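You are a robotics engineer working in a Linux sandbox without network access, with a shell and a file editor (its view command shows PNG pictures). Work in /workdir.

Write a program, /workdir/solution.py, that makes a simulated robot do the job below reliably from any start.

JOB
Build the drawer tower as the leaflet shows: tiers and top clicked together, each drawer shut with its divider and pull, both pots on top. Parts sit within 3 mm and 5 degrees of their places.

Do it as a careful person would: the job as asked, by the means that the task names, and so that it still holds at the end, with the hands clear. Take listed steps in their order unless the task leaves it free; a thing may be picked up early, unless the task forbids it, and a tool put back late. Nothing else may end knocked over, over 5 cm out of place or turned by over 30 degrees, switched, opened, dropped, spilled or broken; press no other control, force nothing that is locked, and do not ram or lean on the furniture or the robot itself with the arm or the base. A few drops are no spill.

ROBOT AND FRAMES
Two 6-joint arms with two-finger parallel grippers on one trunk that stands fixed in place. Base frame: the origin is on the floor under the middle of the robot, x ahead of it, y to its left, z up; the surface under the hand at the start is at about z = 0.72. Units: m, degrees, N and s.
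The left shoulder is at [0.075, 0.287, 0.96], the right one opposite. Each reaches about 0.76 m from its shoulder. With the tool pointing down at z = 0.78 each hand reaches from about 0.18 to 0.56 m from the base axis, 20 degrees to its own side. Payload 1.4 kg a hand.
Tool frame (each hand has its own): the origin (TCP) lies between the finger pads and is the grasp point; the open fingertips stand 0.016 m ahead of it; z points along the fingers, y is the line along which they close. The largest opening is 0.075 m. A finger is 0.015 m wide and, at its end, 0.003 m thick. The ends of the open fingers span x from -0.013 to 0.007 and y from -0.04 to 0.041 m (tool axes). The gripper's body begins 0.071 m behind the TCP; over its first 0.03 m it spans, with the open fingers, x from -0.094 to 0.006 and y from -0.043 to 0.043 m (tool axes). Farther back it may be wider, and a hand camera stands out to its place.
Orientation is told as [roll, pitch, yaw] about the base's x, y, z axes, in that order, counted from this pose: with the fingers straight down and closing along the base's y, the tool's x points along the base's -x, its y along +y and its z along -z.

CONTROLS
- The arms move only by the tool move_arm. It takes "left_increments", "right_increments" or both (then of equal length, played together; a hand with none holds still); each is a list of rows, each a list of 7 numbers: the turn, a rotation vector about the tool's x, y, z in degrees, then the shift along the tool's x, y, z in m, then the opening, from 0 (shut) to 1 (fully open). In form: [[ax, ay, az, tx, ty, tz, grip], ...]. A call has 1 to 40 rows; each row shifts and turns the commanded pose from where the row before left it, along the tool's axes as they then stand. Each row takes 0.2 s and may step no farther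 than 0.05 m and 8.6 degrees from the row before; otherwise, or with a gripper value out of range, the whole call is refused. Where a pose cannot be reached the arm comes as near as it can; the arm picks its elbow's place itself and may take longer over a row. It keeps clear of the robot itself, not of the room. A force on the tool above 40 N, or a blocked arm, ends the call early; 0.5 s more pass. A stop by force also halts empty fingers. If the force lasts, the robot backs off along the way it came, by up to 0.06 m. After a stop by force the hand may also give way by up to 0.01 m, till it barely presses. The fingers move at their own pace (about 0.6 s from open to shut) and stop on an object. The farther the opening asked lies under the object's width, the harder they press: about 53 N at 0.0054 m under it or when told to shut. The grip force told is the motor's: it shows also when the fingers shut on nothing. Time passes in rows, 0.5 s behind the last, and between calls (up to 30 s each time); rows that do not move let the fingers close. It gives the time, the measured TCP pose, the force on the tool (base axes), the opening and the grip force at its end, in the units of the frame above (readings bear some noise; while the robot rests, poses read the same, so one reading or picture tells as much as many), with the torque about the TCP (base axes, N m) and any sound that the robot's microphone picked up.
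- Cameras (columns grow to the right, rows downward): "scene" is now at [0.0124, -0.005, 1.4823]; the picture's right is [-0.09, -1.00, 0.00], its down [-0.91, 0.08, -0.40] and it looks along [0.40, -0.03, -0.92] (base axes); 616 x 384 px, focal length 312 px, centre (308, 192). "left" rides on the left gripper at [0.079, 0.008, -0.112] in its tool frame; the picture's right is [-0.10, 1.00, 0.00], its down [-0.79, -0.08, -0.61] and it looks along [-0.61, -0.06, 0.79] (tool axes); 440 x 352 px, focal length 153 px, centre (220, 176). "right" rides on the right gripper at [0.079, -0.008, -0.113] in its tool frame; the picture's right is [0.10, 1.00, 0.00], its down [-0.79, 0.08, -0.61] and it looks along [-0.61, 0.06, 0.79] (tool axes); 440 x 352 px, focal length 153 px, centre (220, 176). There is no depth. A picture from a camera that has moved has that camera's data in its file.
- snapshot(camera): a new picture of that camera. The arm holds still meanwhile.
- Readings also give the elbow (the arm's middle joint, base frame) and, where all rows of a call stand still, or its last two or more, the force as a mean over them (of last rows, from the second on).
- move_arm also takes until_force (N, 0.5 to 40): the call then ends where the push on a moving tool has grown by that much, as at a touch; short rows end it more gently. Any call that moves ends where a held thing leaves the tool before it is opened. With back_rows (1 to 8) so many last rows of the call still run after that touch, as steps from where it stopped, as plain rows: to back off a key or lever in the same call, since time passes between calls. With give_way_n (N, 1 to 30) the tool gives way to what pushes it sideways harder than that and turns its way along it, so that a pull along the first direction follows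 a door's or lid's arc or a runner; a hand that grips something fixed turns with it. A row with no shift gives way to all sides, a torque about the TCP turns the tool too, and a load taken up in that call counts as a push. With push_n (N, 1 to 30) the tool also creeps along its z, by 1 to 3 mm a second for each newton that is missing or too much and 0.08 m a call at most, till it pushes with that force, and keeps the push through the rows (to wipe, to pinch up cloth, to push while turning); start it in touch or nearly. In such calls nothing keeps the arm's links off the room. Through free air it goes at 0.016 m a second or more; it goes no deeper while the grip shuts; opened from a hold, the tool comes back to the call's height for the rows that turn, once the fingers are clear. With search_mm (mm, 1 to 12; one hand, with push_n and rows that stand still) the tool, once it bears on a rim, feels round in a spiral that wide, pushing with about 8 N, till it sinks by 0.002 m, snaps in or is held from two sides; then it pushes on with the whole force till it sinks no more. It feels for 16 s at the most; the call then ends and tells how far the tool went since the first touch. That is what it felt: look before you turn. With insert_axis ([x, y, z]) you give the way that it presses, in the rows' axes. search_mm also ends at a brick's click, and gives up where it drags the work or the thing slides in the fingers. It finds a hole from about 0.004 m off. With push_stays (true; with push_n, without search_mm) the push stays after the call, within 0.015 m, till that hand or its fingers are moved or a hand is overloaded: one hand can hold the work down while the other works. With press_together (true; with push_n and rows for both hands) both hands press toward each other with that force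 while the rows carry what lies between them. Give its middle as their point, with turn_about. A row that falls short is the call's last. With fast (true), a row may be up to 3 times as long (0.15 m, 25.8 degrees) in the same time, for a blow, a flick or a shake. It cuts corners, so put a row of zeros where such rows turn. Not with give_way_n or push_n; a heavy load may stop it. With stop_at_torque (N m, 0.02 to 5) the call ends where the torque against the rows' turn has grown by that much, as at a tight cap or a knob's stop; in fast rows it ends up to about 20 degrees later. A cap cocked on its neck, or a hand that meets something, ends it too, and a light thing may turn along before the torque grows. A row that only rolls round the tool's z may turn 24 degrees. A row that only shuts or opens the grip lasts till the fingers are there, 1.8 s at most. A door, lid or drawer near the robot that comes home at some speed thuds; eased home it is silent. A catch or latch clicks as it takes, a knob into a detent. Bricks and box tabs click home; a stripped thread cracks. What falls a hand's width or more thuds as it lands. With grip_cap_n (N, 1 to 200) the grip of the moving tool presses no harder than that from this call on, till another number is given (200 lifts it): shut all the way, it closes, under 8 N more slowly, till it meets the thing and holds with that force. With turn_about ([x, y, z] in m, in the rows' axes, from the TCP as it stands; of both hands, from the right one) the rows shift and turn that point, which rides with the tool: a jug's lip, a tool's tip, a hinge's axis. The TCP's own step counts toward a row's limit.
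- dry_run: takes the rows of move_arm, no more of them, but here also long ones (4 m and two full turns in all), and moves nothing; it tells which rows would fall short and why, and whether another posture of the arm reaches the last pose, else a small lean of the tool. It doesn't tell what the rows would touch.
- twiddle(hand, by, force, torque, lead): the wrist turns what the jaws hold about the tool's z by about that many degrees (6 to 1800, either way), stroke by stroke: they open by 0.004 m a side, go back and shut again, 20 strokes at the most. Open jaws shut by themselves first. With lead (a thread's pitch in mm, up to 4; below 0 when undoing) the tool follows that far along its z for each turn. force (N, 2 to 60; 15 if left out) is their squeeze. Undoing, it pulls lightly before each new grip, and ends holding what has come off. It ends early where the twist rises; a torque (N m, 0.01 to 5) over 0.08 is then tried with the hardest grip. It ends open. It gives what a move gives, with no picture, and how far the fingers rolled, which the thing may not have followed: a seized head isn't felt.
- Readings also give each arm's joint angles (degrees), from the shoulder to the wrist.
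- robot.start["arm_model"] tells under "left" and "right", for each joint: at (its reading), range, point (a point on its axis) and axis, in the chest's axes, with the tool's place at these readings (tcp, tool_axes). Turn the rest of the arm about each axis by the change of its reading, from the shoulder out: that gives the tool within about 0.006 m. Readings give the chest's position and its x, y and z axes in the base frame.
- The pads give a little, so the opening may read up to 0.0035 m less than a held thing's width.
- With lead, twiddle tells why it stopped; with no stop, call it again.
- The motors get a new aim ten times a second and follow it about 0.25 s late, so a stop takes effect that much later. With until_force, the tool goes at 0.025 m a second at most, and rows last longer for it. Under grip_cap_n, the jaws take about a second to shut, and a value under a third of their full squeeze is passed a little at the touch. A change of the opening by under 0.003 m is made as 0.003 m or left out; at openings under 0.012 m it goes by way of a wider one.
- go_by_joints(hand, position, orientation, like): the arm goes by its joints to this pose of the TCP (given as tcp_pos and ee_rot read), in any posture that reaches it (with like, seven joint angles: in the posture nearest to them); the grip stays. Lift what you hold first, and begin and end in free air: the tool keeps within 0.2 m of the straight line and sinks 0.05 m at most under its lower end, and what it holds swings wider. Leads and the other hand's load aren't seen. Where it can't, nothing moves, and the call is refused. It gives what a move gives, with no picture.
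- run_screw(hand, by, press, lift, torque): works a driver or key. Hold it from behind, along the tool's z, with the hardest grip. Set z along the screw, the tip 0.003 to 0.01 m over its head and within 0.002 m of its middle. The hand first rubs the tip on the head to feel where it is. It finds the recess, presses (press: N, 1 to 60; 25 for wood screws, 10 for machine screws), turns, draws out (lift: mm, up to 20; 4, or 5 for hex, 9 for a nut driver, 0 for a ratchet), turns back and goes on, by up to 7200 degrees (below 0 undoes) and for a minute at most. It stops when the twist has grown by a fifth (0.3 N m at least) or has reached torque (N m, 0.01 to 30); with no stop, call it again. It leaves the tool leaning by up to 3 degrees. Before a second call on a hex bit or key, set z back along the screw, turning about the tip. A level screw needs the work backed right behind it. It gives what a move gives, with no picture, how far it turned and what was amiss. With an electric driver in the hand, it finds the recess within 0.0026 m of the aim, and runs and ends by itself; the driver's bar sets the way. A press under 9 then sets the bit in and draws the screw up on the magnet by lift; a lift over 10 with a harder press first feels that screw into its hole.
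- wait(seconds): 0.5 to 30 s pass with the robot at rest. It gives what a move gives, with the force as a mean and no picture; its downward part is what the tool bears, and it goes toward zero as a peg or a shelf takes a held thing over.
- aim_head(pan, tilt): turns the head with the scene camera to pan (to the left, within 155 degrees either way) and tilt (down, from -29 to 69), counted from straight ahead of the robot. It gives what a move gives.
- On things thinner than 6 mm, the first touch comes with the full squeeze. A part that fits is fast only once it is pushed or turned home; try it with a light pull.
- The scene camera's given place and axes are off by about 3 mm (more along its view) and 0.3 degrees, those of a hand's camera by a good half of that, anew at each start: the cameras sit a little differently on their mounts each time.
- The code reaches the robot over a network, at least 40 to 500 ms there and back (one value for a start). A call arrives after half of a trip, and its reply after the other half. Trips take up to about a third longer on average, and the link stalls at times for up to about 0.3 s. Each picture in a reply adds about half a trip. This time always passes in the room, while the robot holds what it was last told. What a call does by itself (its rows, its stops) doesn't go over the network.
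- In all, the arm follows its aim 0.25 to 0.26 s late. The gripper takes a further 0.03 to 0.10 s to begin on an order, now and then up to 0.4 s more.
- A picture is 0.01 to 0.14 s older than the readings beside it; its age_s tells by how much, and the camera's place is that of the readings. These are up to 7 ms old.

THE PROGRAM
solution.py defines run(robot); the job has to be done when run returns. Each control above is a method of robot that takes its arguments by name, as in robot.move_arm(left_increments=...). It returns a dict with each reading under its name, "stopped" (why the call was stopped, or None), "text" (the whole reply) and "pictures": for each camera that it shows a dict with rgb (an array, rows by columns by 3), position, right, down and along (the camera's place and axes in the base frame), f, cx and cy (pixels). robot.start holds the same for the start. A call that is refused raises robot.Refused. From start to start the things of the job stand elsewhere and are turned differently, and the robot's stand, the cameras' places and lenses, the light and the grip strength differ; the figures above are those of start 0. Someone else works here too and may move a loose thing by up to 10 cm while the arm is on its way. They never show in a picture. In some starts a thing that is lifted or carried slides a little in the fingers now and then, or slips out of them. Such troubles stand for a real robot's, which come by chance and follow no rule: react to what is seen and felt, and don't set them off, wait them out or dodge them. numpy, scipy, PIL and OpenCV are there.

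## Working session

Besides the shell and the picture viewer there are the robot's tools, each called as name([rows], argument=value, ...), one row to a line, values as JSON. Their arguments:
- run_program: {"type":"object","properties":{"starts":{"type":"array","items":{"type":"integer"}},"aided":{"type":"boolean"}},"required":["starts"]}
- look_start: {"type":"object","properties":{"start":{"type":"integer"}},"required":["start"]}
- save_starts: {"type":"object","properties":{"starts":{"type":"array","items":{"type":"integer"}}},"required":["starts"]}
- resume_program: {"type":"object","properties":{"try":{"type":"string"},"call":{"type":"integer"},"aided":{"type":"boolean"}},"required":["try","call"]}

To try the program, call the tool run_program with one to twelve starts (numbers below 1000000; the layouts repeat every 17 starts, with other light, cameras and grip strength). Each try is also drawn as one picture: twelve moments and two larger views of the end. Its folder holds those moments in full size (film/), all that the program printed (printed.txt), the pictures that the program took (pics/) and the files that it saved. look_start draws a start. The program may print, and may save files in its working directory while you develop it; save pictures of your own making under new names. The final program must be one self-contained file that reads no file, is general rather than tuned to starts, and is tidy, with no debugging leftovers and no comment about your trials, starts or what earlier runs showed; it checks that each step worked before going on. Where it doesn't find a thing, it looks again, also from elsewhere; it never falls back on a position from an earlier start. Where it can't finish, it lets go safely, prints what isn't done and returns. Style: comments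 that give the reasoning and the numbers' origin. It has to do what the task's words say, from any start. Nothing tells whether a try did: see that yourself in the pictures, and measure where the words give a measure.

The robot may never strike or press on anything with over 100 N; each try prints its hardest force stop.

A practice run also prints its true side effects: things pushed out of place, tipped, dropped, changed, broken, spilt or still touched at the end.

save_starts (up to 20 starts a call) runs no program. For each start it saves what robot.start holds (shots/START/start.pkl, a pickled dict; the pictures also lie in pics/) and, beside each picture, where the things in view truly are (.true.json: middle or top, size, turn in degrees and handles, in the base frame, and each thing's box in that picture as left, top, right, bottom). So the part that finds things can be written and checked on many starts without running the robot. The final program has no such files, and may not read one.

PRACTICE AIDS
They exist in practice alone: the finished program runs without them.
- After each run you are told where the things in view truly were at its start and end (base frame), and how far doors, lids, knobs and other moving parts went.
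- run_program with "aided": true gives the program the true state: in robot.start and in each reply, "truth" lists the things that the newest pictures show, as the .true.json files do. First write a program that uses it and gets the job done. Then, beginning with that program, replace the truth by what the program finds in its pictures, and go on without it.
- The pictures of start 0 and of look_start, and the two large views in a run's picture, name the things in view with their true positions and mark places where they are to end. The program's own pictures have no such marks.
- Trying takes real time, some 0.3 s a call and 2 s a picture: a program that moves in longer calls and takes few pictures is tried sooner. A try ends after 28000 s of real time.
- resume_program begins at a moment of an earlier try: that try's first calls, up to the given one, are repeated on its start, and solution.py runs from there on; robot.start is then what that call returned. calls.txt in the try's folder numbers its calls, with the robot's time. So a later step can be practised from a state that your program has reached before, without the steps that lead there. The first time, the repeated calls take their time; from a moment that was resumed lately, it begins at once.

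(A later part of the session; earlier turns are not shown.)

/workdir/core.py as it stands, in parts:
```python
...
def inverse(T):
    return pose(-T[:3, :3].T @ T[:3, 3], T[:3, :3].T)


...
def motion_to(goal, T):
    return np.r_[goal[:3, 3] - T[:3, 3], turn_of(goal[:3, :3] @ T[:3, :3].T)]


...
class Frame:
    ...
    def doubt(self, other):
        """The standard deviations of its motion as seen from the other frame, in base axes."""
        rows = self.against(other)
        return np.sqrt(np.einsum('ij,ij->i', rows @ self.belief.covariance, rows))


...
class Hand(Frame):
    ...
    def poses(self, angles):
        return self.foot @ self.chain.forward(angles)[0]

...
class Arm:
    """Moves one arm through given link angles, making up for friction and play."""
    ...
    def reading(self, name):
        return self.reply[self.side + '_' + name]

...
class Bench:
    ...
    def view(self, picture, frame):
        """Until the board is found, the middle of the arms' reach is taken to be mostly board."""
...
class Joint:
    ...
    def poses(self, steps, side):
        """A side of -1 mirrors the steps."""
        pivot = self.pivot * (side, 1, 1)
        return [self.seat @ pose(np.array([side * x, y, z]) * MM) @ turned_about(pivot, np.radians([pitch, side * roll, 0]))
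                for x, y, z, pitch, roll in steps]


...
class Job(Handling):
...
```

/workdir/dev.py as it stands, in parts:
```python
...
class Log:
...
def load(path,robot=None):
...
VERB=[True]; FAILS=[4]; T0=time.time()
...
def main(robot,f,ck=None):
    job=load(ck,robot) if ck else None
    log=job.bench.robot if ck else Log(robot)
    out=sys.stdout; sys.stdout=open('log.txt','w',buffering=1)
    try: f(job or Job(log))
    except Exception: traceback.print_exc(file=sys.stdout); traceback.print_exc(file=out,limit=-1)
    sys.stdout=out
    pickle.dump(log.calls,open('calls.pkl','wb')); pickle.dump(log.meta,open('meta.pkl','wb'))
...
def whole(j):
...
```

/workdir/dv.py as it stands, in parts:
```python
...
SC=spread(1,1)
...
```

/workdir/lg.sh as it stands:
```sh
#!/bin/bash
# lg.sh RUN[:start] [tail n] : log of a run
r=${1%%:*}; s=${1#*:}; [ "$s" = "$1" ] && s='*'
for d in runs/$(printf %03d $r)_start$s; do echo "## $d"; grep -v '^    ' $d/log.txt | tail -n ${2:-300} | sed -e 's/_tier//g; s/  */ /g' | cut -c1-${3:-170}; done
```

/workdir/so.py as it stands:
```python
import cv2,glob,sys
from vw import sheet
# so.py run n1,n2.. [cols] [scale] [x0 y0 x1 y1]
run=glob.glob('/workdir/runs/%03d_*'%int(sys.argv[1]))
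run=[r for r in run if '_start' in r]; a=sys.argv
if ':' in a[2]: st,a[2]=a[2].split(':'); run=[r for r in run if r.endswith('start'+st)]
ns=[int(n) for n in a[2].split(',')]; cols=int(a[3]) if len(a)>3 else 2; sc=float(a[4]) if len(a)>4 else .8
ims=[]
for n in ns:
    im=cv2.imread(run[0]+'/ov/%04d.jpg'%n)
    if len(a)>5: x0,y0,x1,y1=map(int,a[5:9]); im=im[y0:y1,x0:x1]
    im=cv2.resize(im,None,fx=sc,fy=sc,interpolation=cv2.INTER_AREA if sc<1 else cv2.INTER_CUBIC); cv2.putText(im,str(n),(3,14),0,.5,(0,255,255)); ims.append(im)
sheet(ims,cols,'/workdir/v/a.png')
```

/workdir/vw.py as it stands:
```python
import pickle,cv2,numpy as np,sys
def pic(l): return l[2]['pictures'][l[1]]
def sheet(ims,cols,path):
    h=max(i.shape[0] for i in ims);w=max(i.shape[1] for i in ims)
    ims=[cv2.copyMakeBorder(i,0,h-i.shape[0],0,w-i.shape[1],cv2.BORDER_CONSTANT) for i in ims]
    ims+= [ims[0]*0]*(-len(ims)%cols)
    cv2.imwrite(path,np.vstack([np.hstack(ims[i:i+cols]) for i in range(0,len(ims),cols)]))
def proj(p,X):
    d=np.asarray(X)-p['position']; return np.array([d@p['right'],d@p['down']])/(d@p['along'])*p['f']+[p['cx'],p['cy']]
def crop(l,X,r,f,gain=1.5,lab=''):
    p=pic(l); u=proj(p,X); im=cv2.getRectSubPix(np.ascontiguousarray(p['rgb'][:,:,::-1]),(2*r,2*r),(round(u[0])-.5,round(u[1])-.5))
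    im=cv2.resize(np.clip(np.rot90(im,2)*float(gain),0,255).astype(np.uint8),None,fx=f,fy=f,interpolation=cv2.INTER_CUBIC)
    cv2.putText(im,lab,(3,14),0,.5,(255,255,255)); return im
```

```bash
cd /workdir; cat > sm.sh <<'E'
#!/bin/bash
# sm.sh RUN : the unusual lines of each log
for d in runs/$(printf %03d $1)_start*; do echo "## $d $(grep -c DONE $d/log.txt)"; grep -E 'SETBACK|FAILED|MOVED|JUMP (top|purple|pink|teal|pull|div|clip|pen)|!!|Error|not met: \[.+\]|skew|Refused' $d/log.txt | grep -v 'None heard: snap' | sed -E 's/_tier//g; s/  */ /g; s/^( look [0-9]+) [^JL]*/\1 /' | cut -c1-${2:-170}; done
E
chmod +x sm.sh; ./sm.sh 38
```

```text
## runs/038_start221 0
 survey n=3 15 wanted; not met: ['pull']
 survey n=84 1 wanted; not met: ['pull']
 survey n=107 1 wanted; not met: ['divider']
 survey n=197 1 wanted; not met: ['divider']
 survey n=298 1 wanted; not met: ['divider']
 look 326 LOST:purple JUMP top_tray [ 0.1 0.2 2.6 -0.1 1.2 0.1]
SETBACK n=398 a drawer would not shut ['shut']
SETBACK n=414 a drawer would not shut ['shut']
SETBACK n=429 a drawer would not shut ['shut']
SETBACK n=445 a drawer would not shut ['shut']
## runs/038_start224 1
 look 38 JUMP clip_pot [-0.4 -0.2 -0. -0.1 -3.2 -0.1]
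 look 72 JUMP purple [ 2.9 -1.2 0. 0. 0. -0.1]
 look 88 JUMP pull [-0.7 0. -0.3 0.1 5. 0.1]
 survey n=197 1 wanted; not met: ['divider']
 survey n=199 1 wanted; not met: ['divider']
 survey n=300 1 wanted; not met: ['divider']
 survey n=302 1 wanted; not met: ['divider']
 look 365 LOST:pink LOST:purple JUMP clip_pot [ 2.1 0. 3.1 -0. 5.2 -0. ]
## runs/038_start225 1
 look 62 JUMP purple [ 2.8 0.3 0. -0. -0. -0.4]
!! [300 t=596 move_arm] None left hand out of reach, approached as far as the arm can: row 5 (row 5: the arm would meet the robot's body; short by 0.005 m and 0.0 degrees
SETBACK n=300 a straight move fell short ['build_in', 'fetch', 'take', 'grasp', 'slide']
 look 316 JUMP clip_pot [ 1. 0. 0.6 -0.1 4.1 0. ]
## runs/038_start226 1
 insert drawer 1 FAILED [ 1.8 -3.2 38.7 -1.2 -0.6 0. ] true [ 2.8 -2.7 36.8 0. ] tilt 0
 look 175 JUMP pull [ 0.1 0.2 -0.1 0.3 3.6 -0. ]
 insert pull 1 FAILED [ 0.8 -1.5 19. 0.2 0.9 0.1] true [ 1.7 -1.6 19.2 0. ] tilt 2
 survey n=192 1 wanted; not met: ['divider']
 survey n=194 1 wanted; not met: ['divider']
 survey n=196 1 wanted; not met: ['divider']
SETBACK n=196 the divider is not in its place ['build_in', 'fetch', 'take', 'inspect']
 survey n=202 1 wanted; not met: ['divider']
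 survey n=204 1 wanted; not met: ['divider']
 look 224 JUMP divider [ 0. -0.5 -0. -2.6 0. 0.2]
 insert teal 1 FAILED [ 3.7 0.3 6.8 0.1 -0.8 -0.2] true [3.6 2.1 7. 0. ] tilt 1
 survey n=299 1 wanted; not met: ['divider']
 survey n=301 1 wanted; not met: ['divider']
 survey n=303 1 wanted; not met: ['divider']
SETBACK n=303 the divider is not in its place ['build_in', 'fetch', 'take', 'inspect']
 survey n=309 1 wanted; not met: ['divider']
 survey n=311 1 wanted; not met: ['divider']
 survey n=313 1 wanted; not met: ['divider']
SETBACK n=313 the divider is not in its place ['build_in', 'fetch', 'take', 'inspect']
 survey n=319 1 wanted; not met: ['divider']
 survey n=321 1 wanted; not met: ['divider']
 look 377 LOST:teal LOST:pink LOST:purple JUMP clip_pot [-0.3 -0.1 0.9 -0.1 -3.1 0.2]
 look 380 LOST:teal LOST:pink LOST:purple JUMP clip_pot [ 0.9 -0. 0.2 0. 4. 0.2]
 look 383 LOST:pink LOST:purple JUMP clip_pot [ 2.2 0. 1.9 -0.1 4.2 0. ]
 look 396 JUMP pen_cup [ 0.3 0.2 1.5 -0.6 3.4 0.2]
## runs/038_start227 0
 look 57 JUMP purple [ 4.8 0.1 0. -0. -0. -0.4]
SETBACK n=301 the tower is not in its place ['build_in']
SETBACK n=303 out of reach ['put_down', 'travel_to']
SETBACK n=304 out of reach ['put_down', 'travel_to']
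SETBACK n=305 out of reach ['put_down', 'travel_to']
## runs/038_start228 0
 survey n=3 15 wanted; not met: ['drawer', 'pull', 'pull']
 survey n=18 3 wanted; not met: ['drawer', 'pull']
 survey n=20 2 wanted; not met: ['drawer']
 survey n=22 1 wanted; not met: ['drawer']
 insert pull 1 FAILED [ 4.3 1.2 16.8 0.7 0.1 -0.3] true [ 5.4 1.3 19.2 0. ] tilt 1
 insert pull -1 FAILED [-1.3 0. 16.1 0.6 -0.1 0.2] true [-1. 0.5 18.2 0. ] tilt 1
!! [225 t=427 move_arm] None left hand out of reach, approached as far as the arm can: row 19 (row 19: the arm would meet the robot's body; short by 0.016 m and 0.0 degre
SETBACK n=225 the arm was stopped on its way ['build_in', 'fetch', 'take', 'travel_to', 'travel', 'go']
 survey n=230 1 wanted; not met: ['drawer']
!! [231 t=441 move_arm] None left hand out of reach, approached as far as the arm can: row 2 (row 2: the arm would meet the robot's body; short by 0.014 m and 0.0 degrees
SETBACK n=231 the arm was stopped on its way ['build_in', 'fetch', 'take', 'inspect', '<genexpr>', 'visit', 'travel', 'go']
!! [232 t=442 move_arm] None left hand out of reach, approached as far as the arm can: row 1 (row 1: the arm would meet the robot's body; short by 0.01 m and 0.0 degrees)
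Refused: it found no way there; nothing moved
## runs/038_start229 1
 look 71 JUMP purple [ 3.1 1.4 0. 0. 0. -0. ]
## runs/038_start230 1
 MOVED ['divider']
 insert divider 1 FAILED [-1.4 -3.9 29.9 -0.3 0.4 0.2] true [-3.5 -4.2 30.5 -1. ] tilt 1
SETBACK n=280 the arm was stopped on its way ['build_in', 'fetch', 'take', 'travel_to', 'travel', 'go']
 look 287 JUMP divider [12.8 -2.5 0. 0. -0. 0.2]
 insert divider 1 FAILED [ 2.5 1.3 28.2 0.3 -0.1 -0.3] true [ 3.5 1.4 30.5 0. ] tilt 0
 insert top_tray 1 FAILED [ 0.2 3.3 5.5 0.8 -0.2 -0. ] true [0. 2.8 7.5 0. ] tilt 1
 insert clip_pot 1 FAILED [ 1.3 -0.9 4.9 -0.7 -0.7 -0. ] true [ 1.2 -0.3 5.5 0. ] tilt 1
## runs/038_start231 0
 look 72 JUMP purple [ 3.2 2.1 0. -0. -0. -0.4]
SETBACK n=318 a straight move fell short ['build_in', 'insert', 'slide']
SETBACK n=320 out of reach ['put_down', 'travel_to']
SETBACK n=321 out of reach ['put_down', 'travel_to']
SETBACK n=322 out of reach ['put_down', 'travel_to']
## runs/038_start232 1
## runs/038_start233 0
 survey n=3 15 wanted; not met: ['pull']
!! [20 t=62 move_arm] None right hand out of reach, approached as far as the arm can: row 16 (row 16: the arm would meet the robot's body; short by 0.007 m and 0.0 degree
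SETBACK n=20 the arm was stopped on its way ['set_base', 'clear_away', 'fetch', 'take', 'travel_to', 'travel', 'go']
!! [237 t=412 move_arm] None left hand out of reach, approached as far as the arm can: row 12 (row 12: the arm would meet the robot's body; short by 0.003 m and 7.0 degre
SETBACK n=237 the arm was stopped on its way ['build_in', 'fetch', 'take', 'travel_to', 'travel', 'go']
!! [238 t=413 move_arm] None left hand out of reach, approached as far as the arm can: row 1 (row 1: the arm would meet the robot's body; short by 0.013 m and 0.0 degrees
 survey n=299 1 wanted; not met: ['divider']
 look 329 LOST:drawer LOST:pink LOST:purple JUMP purple [-3. -1.6 -0. 0. 0. -1.8]
 insert top_tray 1 FAILED [ 1.3 2.4 4.8 0.6 -0.3 -0.3] true [ 1.4 -1.4 6.5 -2. ] tilt 1
 look 336 LOST:drawer LOST:pink LOST:purple JUMP purple [ 2.2 3. -0. -0. 0. 1.5]
 survey n=357 1 wanted; not met: ['clip_pot']
!! [375 t=634 move_arm] None left hand out of reach, approached as far as the arm can: row 7 (row 7: joint 4 at its end (1 is at the shoulder); short by 0.005 m and 0.0 d
SETBACK n=375 a straight move fell short ['build_in', 'insert', 'slide']
!! [376 t=635 move_arm] None left hand out of reach, approached as far as the arm can: row 2 (row 2: joint 4 at its end (1 is at the shoulder); short by 0.007 m and 1.0 d
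SETBACK n=378 out of reach ['put_down', 'travel_to']
SETBACK n=380 out of reach ['put_down', 'travel_to']
SETBACK n=383 out of reach ['put_down', 'travel_to']
## runs/038_start234 0
 survey n=3 15 wanted; not met: ['pull', 'pull']
 survey n=18 2 wanted; not met: ['pull']
 survey n=20 1 wanted; not met: ['pull']
 look 44 JUMP clip_pot [ 0.2 -0.2 0.5 0. -3.8 -0.4]
 look 79 JUMP purple [ 2.9 1.5 0. -0. -0. -0.5]
 look 113 JUMP divider [-3.1 -0.1 -0.3 0.4 0.2 -0.4]
SETBACK n=157 a straight move fell short ['build_in', 'insert', 'slide']
 survey n=289 1 wanted; not met: ['divider']
 survey n=291 1 wanted; not met: ['divider']
SETBACK n=345 a straight move fell short ['build_in', 'insert', 'slide']
 look 347 JUMP clip_pot [-0.5 -0.1 -1. 0.1 -5.1 0.1]
SETBACK n=347 out of reach ['put_down', 'travel_to']
SETBACK n=348 out of reach ['put_down', 'travel_to']
SETBACK n=349 out of reach ['put_down', 'travel_to']
```

```bash
cd /workdir && ./lg.sh 38:221 32 250 | head -n 24; ./lg.sh 38:227 12 200; ./lg.sh 38:230 400 200 | grep -n -B6 -A22 'MOVED'
```

```text
## runs/038_start221
 shut ok [('-1.4', 'true [ 0.7 -0.6 -0.2 -1. ] tilt 0'), ('1.3', 'true [1.4 0.1 0.8 0. ] tilt 0'), ('0.2', 'true [0. 0.1 0.8 0. ] tilt 0')]
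 shut 0.792
 look 384 0.4s top_tray:148/0.82/0.69 teal:93/0.88/0.75 pink:83/0.94/0.75 purple:78/0.78/0.70 drawer:24/0.96/0.97 drawer:25/0.92/0.92 drawer:30/1.00/1.00 pull:65/0.80/0.67 pull:71/0.82/0.69 pull:80/0.78/0.56
 shut ok [('-0.9', 'true [ 0.7 -0.6 -0.2 -1. ] tilt 0'), ('1.2', 'true [1.4 0.1 0.8 0. ] tilt 0'), ('0.9', 'true [0. 0.1 0.8 0. ] tilt 0')]
 shut 0.748
 look 386 1.2s teal:54/0.78/0.72 pink:54/0.93/0.73 purple:31/0.74/0.77 drawer:41/0.78/0.78 drawer:30/1.00/1.00 drawer:33/1.00/1.00 pull:62/0.71/0.72 pull:56/0.71/0.54 LOST:top_tray LOST:pull
 look 390 1.1s top_tray:77/0.91/0.81 teal:54/0.93/0.73 pink:54/0.89/0.60 drawer:38/0.87/0.87 drawer:32/1.00/1.00 drawer:42/1.00/1.00 pull:63/0.83/0.76 LOST:purple LOST:pull LOST:pull
 look 394 1.1s teal:54/0.94/0.76 pink:54/0.93/0.64 purple:42/0.90/0.91 drawer:39/0.92/0.92 drawer:31/1.00/1.00 drawer:42/1.00/1.00 pull:62/0.73/0.69 pull:54/0.70/0.53 LOST:top_tray LOST:pull
 look 398 1.0s top_tray:77/0.81/0.75 teal:54/0.93/0.76 pink:54/0.93/0.60 purple:36/0.94/0.80 drawer:40/0.97/0.97 drawer:42/1.00/1.00 drawer:42/1.00/1.00 pull:62/0.76/0.76 pull:55/0.71/0.61 LOST:pull
SETBACK n=398 a drawer would not shut ['shut']
== checkpoint b398 call 398 t=821 real 1148
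 shut 0.747
 look 401 1.1s top_tray:76/0.75/0.63 teal:54/0.98/0.76 pink:54/0.78/0.54 purple:44/0.91/0.75 drawer:39/0.90/0.90 drawer:42/1.00/1.00 drawer:42/1.00/1.00 pull:63/0.78/0.66 LOST:pull LOST:pull
 look 405 1.3s teal:54/0.91/0.75 pink:53/0.94/0.61 purple:32/0.78/0.69 drawer:40/0.85/0.85 drawer:34/0.94/0.94 drawer:42/1.00/0.98 pull:61/0.75/0.70 LOST:top_tray LOST:pull LOST:pull
 look 410 1.3s top_tray:77/0.82/0.67 teal:54/0.93/0.69 pink:53/0.91/0.63 drawer:38/0.87/0.87 drawer:33/0.88/0.88 drawer:42/1.00/1.00 pull:61/0.89/0.70 LOST:purple LOST:pull LOST:pull
 look 414 0.9s top_tray:76/0.74/0.70 teal:54/0.91/0.75 pink:53/0.85/0.58 purple:44/0.89/0.84 drawer:39/0.87/0.87 drawer:42/0.98/0.98 drawer:42/1.00/1.00 pull:63/0.75/0.72 pull:55/0.75/0.61 LOST:pull
SETBACK n=414 a drawer would not shut ['shut']
== checkpoint b414 call 414 t=851 real 1188
 shut 0.747
 look 417 1.0s top_tray:77/0.78/0.70 teal:54/1.00/0.78 pink:53/0.91/0.56 purple:37/0.76/0.60 drawer:42/1.00/1.00 drawer:42/1.00/1.00 pull:63/0.78/0.72 pull:54/0.76/0.62 LOST:drawer LOST:pull
 look 421 1.1s top_tray:76/0.79/0.65 teal:54/0.96/0.76 pink:53/0.91/0.68 purple:31/0.97/0.79 drawer:41/0.76/0.76 drawer:42/0.95/0.95 drawer:42/1.00/0.98 pull:62/0.81/0.80 pull:56/0.73/0.61 LOST:pull
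 look 425 1.1s top_tray:77/0.73/0.66 teal:54/0.96/0.81 pink:53/0.92/0.67 purple:31/0.90/0.80 drawer:41/0.76/0.76 drawer:42/0.98/0.98 drawer:42/1.00/1.00 pull:57/0.72/0.61 LOST:pull LOST:pull
 look 429 0.9s teal:54/0.96/0.85 pink:53/0.92/0.60 purple:31/0.87/0.80 drawer:40/0.93/0.93 drawer:41/0.98/0.98 drawer:42/1.00/1.00 pull:62/0.79/0.72 LOST:top_tray LOST:pull LOST:pull
## runs/038_start227
 look 303 0.1s top_tray:88/0.98/0.70 clip_pot:70/0.96/0.94
 put_down clip_pot [ 0.294 -0.215]
SETBACK n=303 out of reach ['put_down', 'travel_to']
== checkpoint b303 call 303 t=593 real 884
 look 304 0.1s top_tray:88/0.98/0.68 clip_pot:70/0.99/0.95
 put_down clip_pot [ 0.294 -0.215]
SETBACK n=304 out of reach ['put_down', 'travel_to']
== checkpoint b304 call 304 t=593 real 885
 look 305 0.1s top_tray:88/0.99/0.70 clip_pot:69/0.97/0.95
 put_down clip_pot [ 0.294 -0.215]
SETBACK n=305 out of reach ['put_down', 'travel_to']
== checkpoint b305 call 305 t=593 real 887
80- look 164 0.1s teal:108/0.94/0.93 pull:88/0.97/0.88 pink:166/0.99/0.99 drawer:65/0.98/0.94 purple:62/1.00/0.98
81- look 168 0.1s pull:68/0.91/0.86 pink:157/0.99/0.99 drawer:80/0.99/0.94 purple:52/1.00/1.00
82- insert pull 1 OK [-1. 0. -0.8 -0.6 0.6 -0.1] true [-1.4 -0.2 -0.8 0. ] tilt 1
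83- look 171 0.3s teal:87/0.90/0.95 pink:161/0.96/0.97 drawer:79/1.00/0.93 purple:51/1.00/1.00 pull:81/0.95/0.90
84- built pull [ 0. -0.2 0. -0.1 0. 0. ] true [-1.4 -0.2 -0.8 0. ] tilt 3
85-== checkpoint s6 call 171 t=291 real 442
86: MOVED ['divider']
87- survey n=174 1 wanted; not met: []
88-STEP divider [ 0.526 -0.278] n=174
89- look 176 0.0s 
90- grasp divider right [-8. 0. 33.] x [1. 0. 0.] w 1.8 n=182
91- look 184 0.1s teal:162/0.97/0.97 drawer:165/0.95/0.95 divider:40/0.93/0.89 pink:168/0.97/0.98 drawer:77/0.97/0.94 purple:50/1.00/1.00
92- look 187 0.1s teal:133/0.93/0.94 drawer:166/0.98/0.97 divider:39/0.85/0.88 pink:171/0.97/0.98 drawer:80/1.00/0.99 purple:64/1.00/1.00
93- look 189 0.1s teal:122/0.93/0.95 drawer:165/0.90/0.93 divider:62/0.85/0.89 pink:166/0.81/0.82 drawer:75/1.00/0.95 purple:51/1.00/1.00
94- insert divider 1 FAILED [-1.4 -3.9 29.9 -0.3 0.4 0.2] true [-3.5 -4.2 30.5 -1. ] tilt 1
95- look 192 0.1s teal:119/0.97/0.96 drawer:165/0.91/0.94 divider:70/0.91/0.93 pink:99/0.91/0.92 drawer:77/1.00/0.95 LOST:purple
96- look 196 0.1s teal:106/0.94/0.92 drawer:166/0.92/0.94 divider:47/0.96/0.90 pink:158/0.99/0.98 drawer:65/0.98/0.97 purple:59/1.00/1.00
97- insert divider -1 OK [ 2.4 -0. -0.1 -0.6 0.1 0. ] true [ 0.5 0. -0.5 0. ] tilt 1
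98- look 199 0.1s teal:140/0.87/0.90 drawer:165/0.96/0.96 pink:163/0.97/0.97 drawer:76/0.96/0.97 purple:50/1.00/1.00 divider:54/0.94/0.94
99- built divider [ 0. -0. 0. 0.2 0. -0. ] true [ 0.5 0. -0.5 0. ] tilt 0
100-== checkpoint s7 call 199 t=333 real 509
101-STEP teal [0.513 0.187] n=200
102- look 203 0.0s purple:62/0.98/0.99 top_tray:164/0.79/0.90
103- grasp teal left [-48. 22. 35.] x [0. 1. 0.] w 8.5 n=209
104- look 211 0.1s top_tray:70/0.94/0.92 teal:134/0.99/0.89 pink:133/0.87/0.89 drawer:64/0.95/0.92 LOST:purple
105- look 214 0.2s teal:134/1.00/0.96 pink:50/1.00/0.99 purple:44/1.00/1.00 LOST:drawer
106- look 218 0.1s teal:134/0.99/0.97 pink:46/1.00/1.00 purple:45/1.00/1.00 LOST:drawer
107- insert teal 1 OK [ 0.6 0.2 1.3 -0. -0.1 -0. ] true [0. 0. 2. 0.] tilt 0
108- look 221 0.1s top_tray:164/0.77/0.89 pink:45/1.00/1.00 purple:43/1.00/1.00 teal:165/0.99/0.96
```

```bash
cd /workdir && python3 so.py 38 221:384,394 2 1.6 220 200 660 640; cp v/a.png v/b.png; python3 so.py 38 226:192,194,196,202 2 0.8
```

```text
(no output)
```

View /workdir/v/b.png

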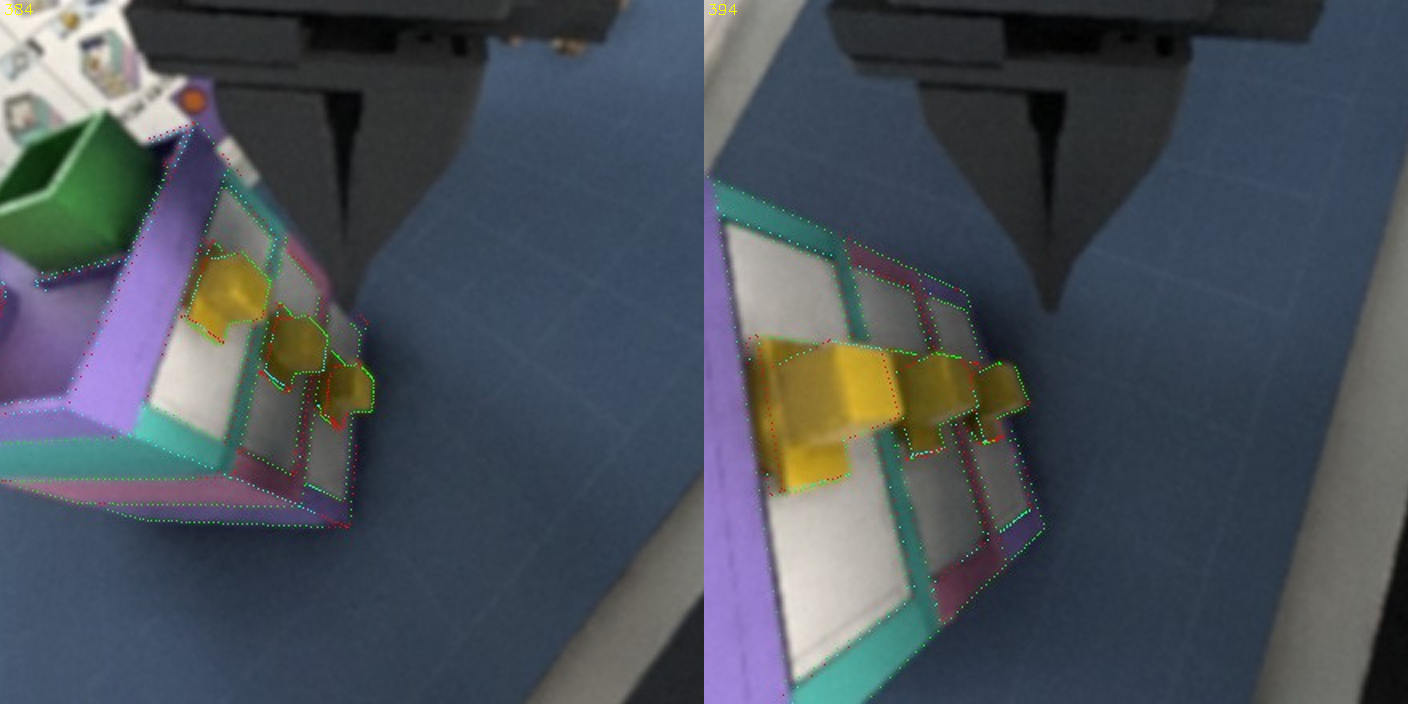

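View /workdir/v/a.png

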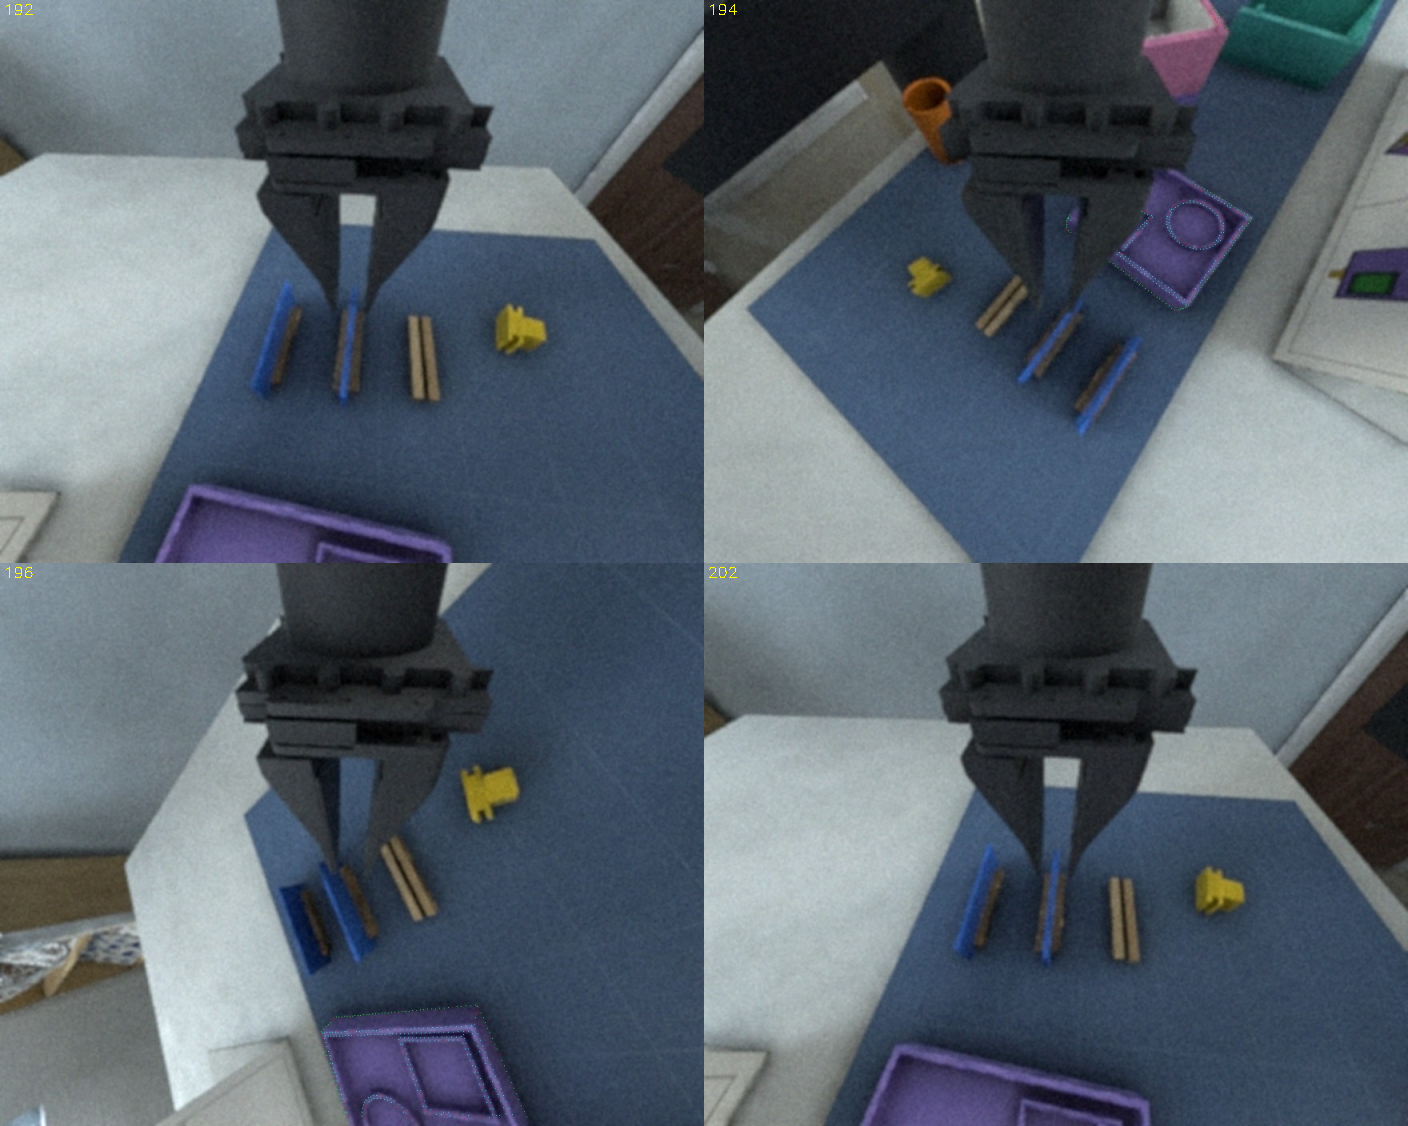

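```bash
cd /workdir && cat t4.py | head -40; cat cl.py; ./lg.sh 38:230 400 200 | grep -n -B6 -A16 'SETBACK'; ./lg.sh 38:227 24 200 | head -n 12; python3 so.py 38 230:176,184,189,287 2 0.8
```

```text
from dv import *
import sys
def true_bench(s):
    st=pickle.load(open(f'shots/{s}/start.pkl','rb')); tr=json.load(open(f'shots/{s}/pics/000_scene.true.json'))['things']
    b=Bench(Fake(st)); tiers=sorted([t for t in tr if t['name']=='drawer tier'],key=lambda t:t['centre'][1])
    left=list(b.things)
    for t in tr:
        if t['name']=='work board': b.board=upright(*t['centre'][:2],.726,(t['yaw']+90)*DEG); b.fixed.append((LEAFLET,b.board,None))
        if t['name'] not in KIND: continue
        th=[b.tiers[0],b.tiers[2],b.tiers[1]][tiers.index(t)] if t in tiers else next(x for x in left if x.shape is KIND[t['name']])
        left.remove(th); th.put(upright(*t['centre'][:2],.726,t['yaw']*DEG),standing(1,1)); th.found=True
    return b
if __name__=='__main__':
    t=time.time(); G=all_grasps(); print(time.time()-t,[len(g) for g in G.values()],len(gripper_skin(.02)))
    for s in (0,15):
        b=true_bench(s); p=Planner(b)
        for th in b.things:
            t=time.time(); goal=upright(.36,0,.726+.1,-90*DEG)
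            m=p.plan(th,[goal@upright(0,0,0,a) for a in np.arange(0,2*np.pi-.01,max(th.shape.period,90*DEG))],p.grasps[th.shape],.04)
            print(s,th.name,th.pose[:2,3],'%.1fs'%(time.time()-t),m and (m.arm.side,m.grasp.pose[:3,3]/MM,round(m.grasp.cost,2),m.goal[:3,3]))
# cl.py RUN[:start] a b : calls
from dev import *
def rundir(a):
    r,_,s=a.partition(':'); return glob.glob('runs/%03d_start%s'%(int(r),s or '*'))[0]
if __name__=='__main__':
  for n,name,kw,r in pickle.load(open(rundir(sys.argv[1])+'/calls.pkl','rb')):
    if int(sys.argv[2])<=n<=int(sys.argv[3]):
        s='left' if 'left_increments' in kw or kw.get('hand')=='left' else 'right'
        print(n,name,{k[:5]:(len(v) if isinstance(v,list) else v) for k,v in kw.items()},*[r.get(s+'_'+k,'') for k in('tcp_pos','ee_rot','joint angles','wrist_force','gripper_width')],r.get('stopped') or '')
135- look 275 0.2s top_tray:11/1.00/0.83 pull:60/0.95/0.88 teal:155/0.97/0.96 drawer:72/1.00/0.96 pink:58/0.95/0.93 purple:52/1.00/1.00
136- insert pull 1 OK [-0.2 0.5 -0.4 -0.4 0.1 0.3] true [-0.3 -0.2 1.2 1. ] tilt 1
137- look 278 0.1s top_tray:21/0.86/0.95 teal:157/0.99/0.98 drawer:80/0.96/0.93 pink:52/0.94/0.94 purple:49/1.00/1.00 pull:73/0.93/0.91
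138- built pull [-0.3 -0.1 -0.1 1.7 -0.2 -0.1] true [-0.3 -0.2 -0.8 1. ] tilt 3
139-== checkpoint s10 call 278 t=459 real 702
140-STEP divider [ 0.577 -0.278] n=279
141:SETBACK n=280 the arm was stopped on its way ['build_in', 'fetch', 'take', 'travel_to', 'travel', 'go']
142-== checkpoint b280 call 280 t=464 real 708
143-STEP divider [ 0.577 -0.278] n=283
144- look 285 0.0s 
145- look 287 0.1s divider:80/1.00/0.89 JUMP divider [12.8 -2.5 0. 0. -0. 0.2]
146- look 289 0.0s divider:113/0.97/0.91
147- grasp divider right [ 8. 0. 33.] x [1. 0. 0.] w 1.8 n=295
148- look 297 0.1s divider:63/0.90/0.90 teal:172/0.99/0.99 drawer:78/0.92/0.96 pink:49/0.96/0.96 purple:46/1.00/1.00
149- look 300 0.1s divider:63/1.00/0.98 teal:165/0.98/0.97 drawer:74/1.00/0.97 pink:66/1.00/1.00 purple:64/1.00/1.00
150- look 302 0.1s divider:57/0.98/0.97 teal:159/0.99/0.96 drawer:66/1.00/0.97 pink:58/0.98/0.98 purple:50/1.00/1.00
151- insert divider 1 FAILED [ 2.5 1.3 28.2 0.3 -0.1 -0.3] true [ 3.5 1.4 30.5 0. ] tilt 0
152- look 305 0.2s divider:64/1.00/0.98 teal:149/1.00/0.99 drawer:70/1.00/0.98 pink:45/0.82/0.82 LOST:purple
153- look 310 0.2s divider:33/1.00/0.98 teal:155/0.97/0.98 drawer:56/1.00/0.99 pink:65/0.98/0.98 purple:51/1.00/1.00
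154- insert divider -1 OK [-0.9 0.3 0.1 -0.2 0.1 0.1] true [0.7 0. 2.5 0. ] tilt 0
155- look 313 0.3s teal:161/1.00/0.99 drawer:70/0.93/0.96 pink:55/0.95/0.95 purple:50/1.00/1.00 divider:101/0.91/0.90
156- built divider [ 0. 0.3 -0. 0.8 0. 0.1] true [-0. 0.7 -0.5 0. ] tilt 0
157-== checkpoint s11 call 313 t=504 real 777
## runs/038_start227
 look 282 0.1s top_tray:129/0.98/0.94 LOST:teal LOST:pink LOST:purple
 built top_tray [-0. 0. 0.2 0. -0. -0. ] true [0. 0. 1.5 0. ] tilt 0
== checkpoint s12 call 282 t=550 real 824
 look 284 0.1s top_tray:143/0.98/0.96 teal:64/0.97/0.97 pink:50/1.00/1.00 purple:48/1.00/1.00
!! [289 t=565 move_arm] None heard: snap
 clicked top_tray
STEP clip_pot [0.304 0.053] n=292
 look 295 0.2s teal:74/0.97/0.97 pink:100/0.98/0.98 purple:77/0.79/0.86
 grasp clip_pot left [ 0. 11. 32.] x [ 0. 0.7 -0.7] w 39.1 n=299
 look 301 0.5s clip_pot:72/0.72/0.78 LOST:top_tray LOST:teal LOST:pink LOST:purple
SETBACK n=301 the tower is not in its place ['build_in']
```

View /workdir/v/a.png

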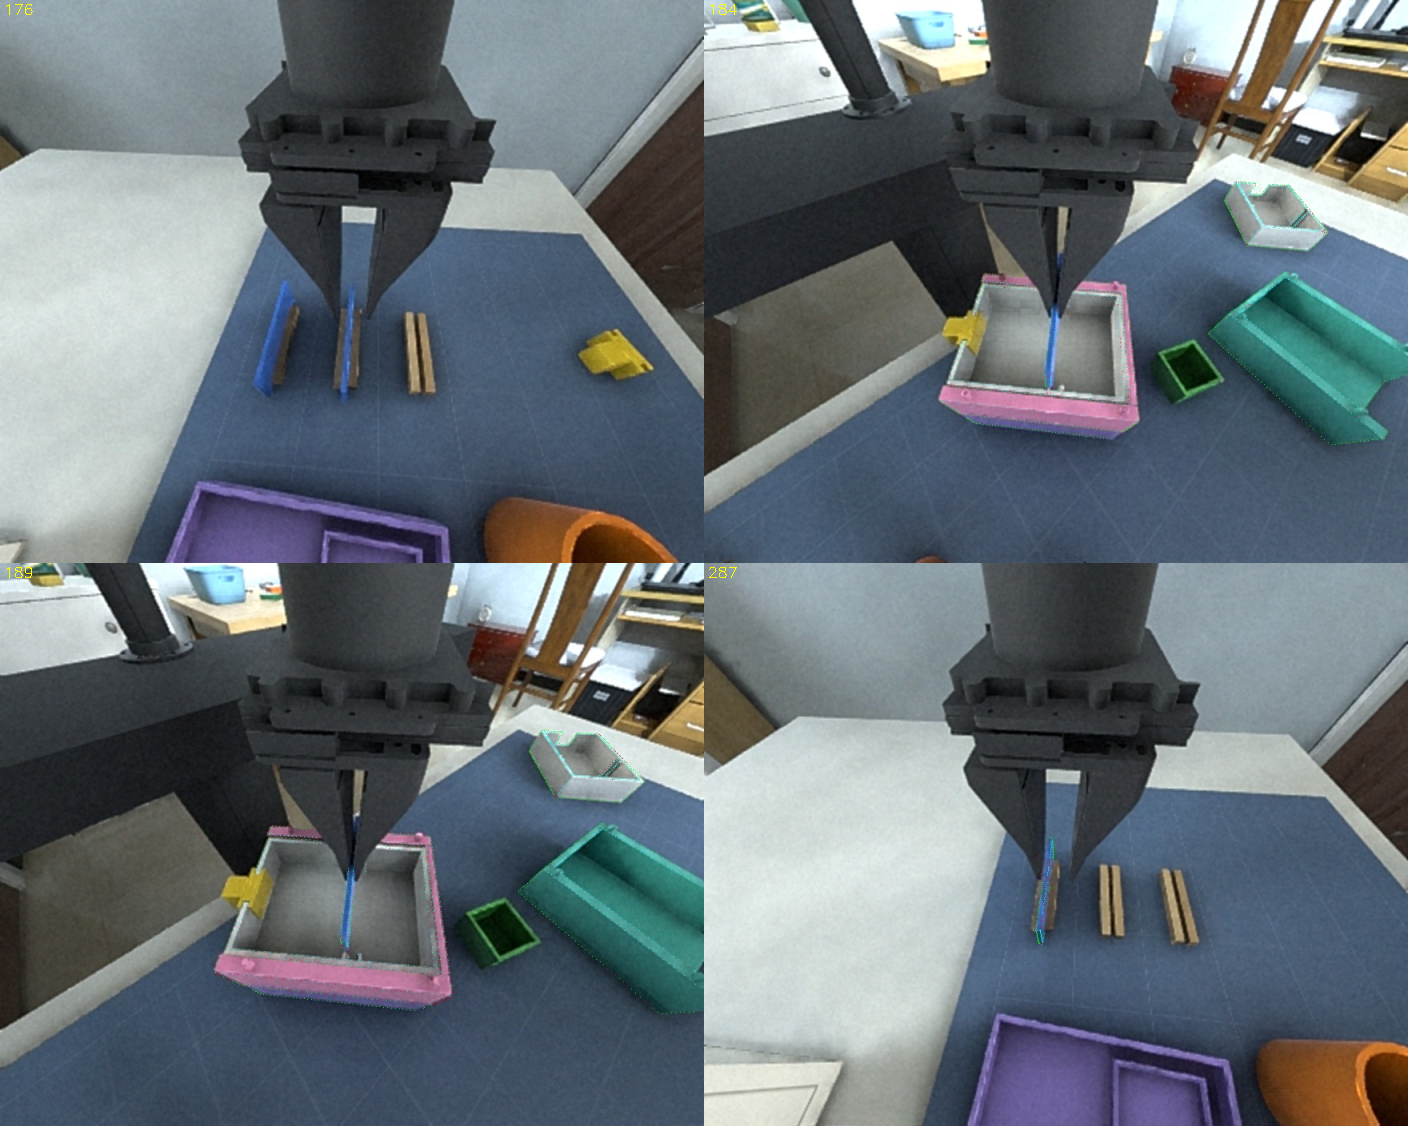

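```bash
cd /workdir && ls runs/038_start230 | head -50 | tr '\n' ' '; ls runs/038_start230/pics | sed -n '1,12p;100,104p' | tr '\n' ' '; ls runs/038_start230/pics | wc -l; cat runs/038_start230/pics/$(ls runs/038_start230/pics | grep json | sed -n 8p); python3 cl.py 38:230 278 284; du -sh runs; df -h . | tail -1; python3 - <<'E'
import pickle
c=pickle.load(open('/workdir/runs/038_start230/calls.pkl','rb'))
print([ (k,str(v)[:80]) for k,v in c[2][3].items()]); print(c[279][3]['text'])
E
```

```text
calls.pkl calls.txt ck_b280.pkl ck_s0.pkl ck_s1.pkl ck_s10.pkl ck_s11.pkl ck_s12.pkl ck_s13.pkl ck_s14.pkl ck_s2.pkl ck_s3.pkl ck_s4.pkl ck_s5.pkl ck_s6.pkl ck_s7.pkl ck_s8.pkl ck_s9.pkl ck_stock.pkl film film.png log.txt meta.pkl ov pics printed.txt raw solution.py 000_left.json 000_left.png 000_right.json 000_right.png 000_scene.json 000_scene.png 003_scene.json 003_scene.png 006_left.json 006_left.png 009_left.json 009_left.png 176_scene.png 178_right.json 178_right.png 180_right.json 180_right.png 250
{"position": [0.4203, -0.072, 0.9834], "right": [-0.814, -0.5794, 0.0421], "down": [-0.5391, 0.7803, 0.317], "along": [-0.2165, 0.2354, -0.9474], "f": 153.0, "cx": 220.0, "cy": 176.0, "age_s": 0.039}278 snapshot {'camer': 'right'}      
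279 snapshot {'camer': 'scene'}      
280 move_arm {'right': 14} [0.5884, -0.2651, 0.795] [4.2, -2.0, -86.8] [-0.4, 66.6, 0.0, 43.6, 65.4, 91.7, 86.2] [10.7, 0.8, -0.8] 0.0166 
281 move_arm {'right': 6} [0.5876, -0.266, 0.8562] [4.9, -2.1, -86.5] [-0.5, 64.4, 0.0, 34.2, 76.4, 91.7, 85.8] [-8.3, 0.5, -0.6] 0.0166 
282 go_by_joints {'hand': 'right', 'posit': 3, 'orien': 3, 'like': 7} [0.5883, -0.2657, 0.8539] [4.9, -2.1, -86.4] [-0.5, 64.9, 0.0, 33.8, 76.4, 91.7, 85.8] [-7.9, 0.5, -1.3] 0.0166 
283 snapshot {'camer': 'scene'}      
284 move_arm {'right': 2} [0.5749, -0.2686, 0.7749] [1.4, -1.6, -86.5] [-0.9, 67.1, 0.0, 47.2, 64.1, 91.5, 85.6] [-0.4, -0.4, -2.1] 0.0166 
1.7G	runs
/dev/vda        252G  3.2G   78G   4% /
[('stopped', 'None'), ('text', 'taken'), ('taken', ''), ('truth', "[{'name': 'drawer tier', 'centre': [0.596, 0.001, 0.751], 'size': [0.104, 0.124,")]
clock: 463.5
left_tcp_pos: [0.2568, 0.4156, 1.0026]
left_ee_rot: [-0.1, 2.1, 0.1]
left_wrist_force: [1.6, 1.3, 0.1]
left_wrist_torque: [0.0, -0.01, 0.01]
left_gripper_width: 0.0168
left_grasp_force: 0.1
left_joint angles: [-25.2, 0.8, 0.0, 99.0, 82.2, 90.8, -25.1]
left_elbow: [0.081, 0.31, 1.2241]
right_tcp_pos: [0.5884, -0.2651, 0.795]
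right_ee_rot: [4.2, -2.0, -86.8]
right_wrist_force: [10.7, 0.8, -0.8]
right_wrist_torque: [0.0, 0.08, -0.02]
right_gripper_width: 0.0166
right_grasp_force: 0.0
right_joint angles: [-0.4, 66.6, 0.0, 43.6, 65.4, 91.7, 86.2]
right_elbow: [0.322, -0.302, 1.0649]
right joints allow a turn about the tool's z of: [30.0, -20.0]
chest position: [-0.0001, 0.0001, 0.96]
chest axes: [[1.0, 0.0, 0.0], [0.0, 1.0, 0.0], [0.0, 0.0, 1.0]]
head pan, tilt: [-1.6, 54.4]
```

```bash
cd /workdir && cat > rp.py <<'E'
"""offline replay of a recorded run: rp.start('38:230','stock') -> job ; calls return the recorded replies"""
from dev import *
import dev
from PIL import Image
class End(Exception): pass
class Refused(Exception): pass
def rundir(a):
    r,_,s=a.partition(':'); return glob.glob('/workdir/runs/%03d_start%s'%(int(r),s or '*'))[0]
def picture(p):
    d=json.load(open(p[:-4]+'.json')); d['rgb']=np.array(Image.open(p).convert('RGB')); return d
class Replay:
    Refused=Refused
    def __init__(s,d,n=0,until=1e9):
        s.calls={c[0]:c for c in pickle.load(open(d+'/calls.pkl','rb'))}; s.n=n; s.until=until
        s.start=pickle.load(open(d+'/start.pkl','rb')) if os.path.exists(d+'/start.pkl') else {}
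        pics=[p for p in sorted(glob.glob(d+'/pics/*.png')) if not os.path.basename(p).startswith('000')]
        snaps=[k for k in sorted(s.calls) if s.calls[k][1]=='snapshot']; s.pics=dict(zip(snaps,pics[-len(snaps):]))
    def __getattr__(s,name):
        def call(**kw):
            s.n+=1
            if s.n>s.until or s.n not in s.calls: raise End('end')
            n,nm_,k,r=s.calls[s.n]
            if nm_!=name or (name=='snapshot' and k!=kw): raise End('diverged at %d: %s for %s'%(n,name,nm_))
            if name=='snapshot': r=dict(r,pictures={kw['camera']:picture(s.pics[n])})
            s.asked=kw; s.recorded=k
            return r
        return call
def start(run,ck,until=1e9):
    d=rundir(run); os.makedirs('/tmp/rp',exist_ok=True); os.chdir('/tmp/rp'); r=Replay(d,0,until)
    if ck is None: return Job(Log(r))
    j=load(d+'/ck_%s.pkl'%ck,r); r.n=j.bench.robot.n; return j
def go(j):
    try: whole(j)
    except End as e: print(e)
if __name__=='__main__': go(start(sys.argv[1],sys.argv[2],int(sys.argv[3]) if len(sys.argv)>3 else 1e9))
E
python3 - <<'E'
p='/workdir/dev.py'; s=open(p).read()
s=s.replace("    out=sys.stdout; sys.stdout=open('log.txt'","    pickle.dump(robot.start,open('start.pkl','wb')); out=sys.stdout; sys.stdout=open('log.txt'")
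open(p,'w').write(s)
E
cat > r1.py <<'E'
from rp import *
import dev
dev.save=lambda *a:None
rec=[]
_f=Arm.follow
def follow(s,path,pace=0.04,free=True,extra=None,**o):
    d0=s.droop.copy(); h0=s.heading; m0=s.hand.motors; r=_f(s,path,pace,free,extra,**o)
    if free and r and len(path): rec.append((s.robot.n,s.side,s.heading.copy(),s.aim-s.hand.motors,motion_to(s.hand.pose,s.hand.poses(path[-1])),s.hand.motors-m0,s.hand.motors.copy(),np.array(s.reading('wrist_force'))))
    return r
Arm.follow=follow
inn=[]
_o=Bench.observe
def observe(s,view,wanted=(),besides=()):
    base=s.tiers[0]; h=view.frame.carrier
    if h is None or not base.built or base not in wanted: return _o(s,view,wanted,besides)
    a=inverse(base.pose)@h.pose; sd=h.doubt(base); r=_o(s,view,wanted,besides); b=inverse(base.pose)@h.pose
    inn.append((s.robot.n,motion_to(b,a)/SC,sd/SC,h.doubt(base)/SC)); return r
Bench.observe=observe
VERB[0]=False
run=sys.argv[1]; out=sys.stdout; sys.stdout=open('/dev/null','w'); j=start(run,'stock'); go(j); sys.stdout=out
pickle.dump((rec,inn),open('/workdir/r1_%s.pkl'%run.replace(':','_'),'wb')); print(run,len(rec),len(inn),j.bench.robot.n)
E
(for s in 230 226 232; do python3 r1.py 38:$s; done) & (for s in 229 228 233; do python3 r1.py 38:$s; done); wait
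```

```text
38:229 157 62 343
38:230 193 70 400
38:228 96 38 232
38:226 174 59 379
38:233 139 42 300
38:232 172 62 360
```

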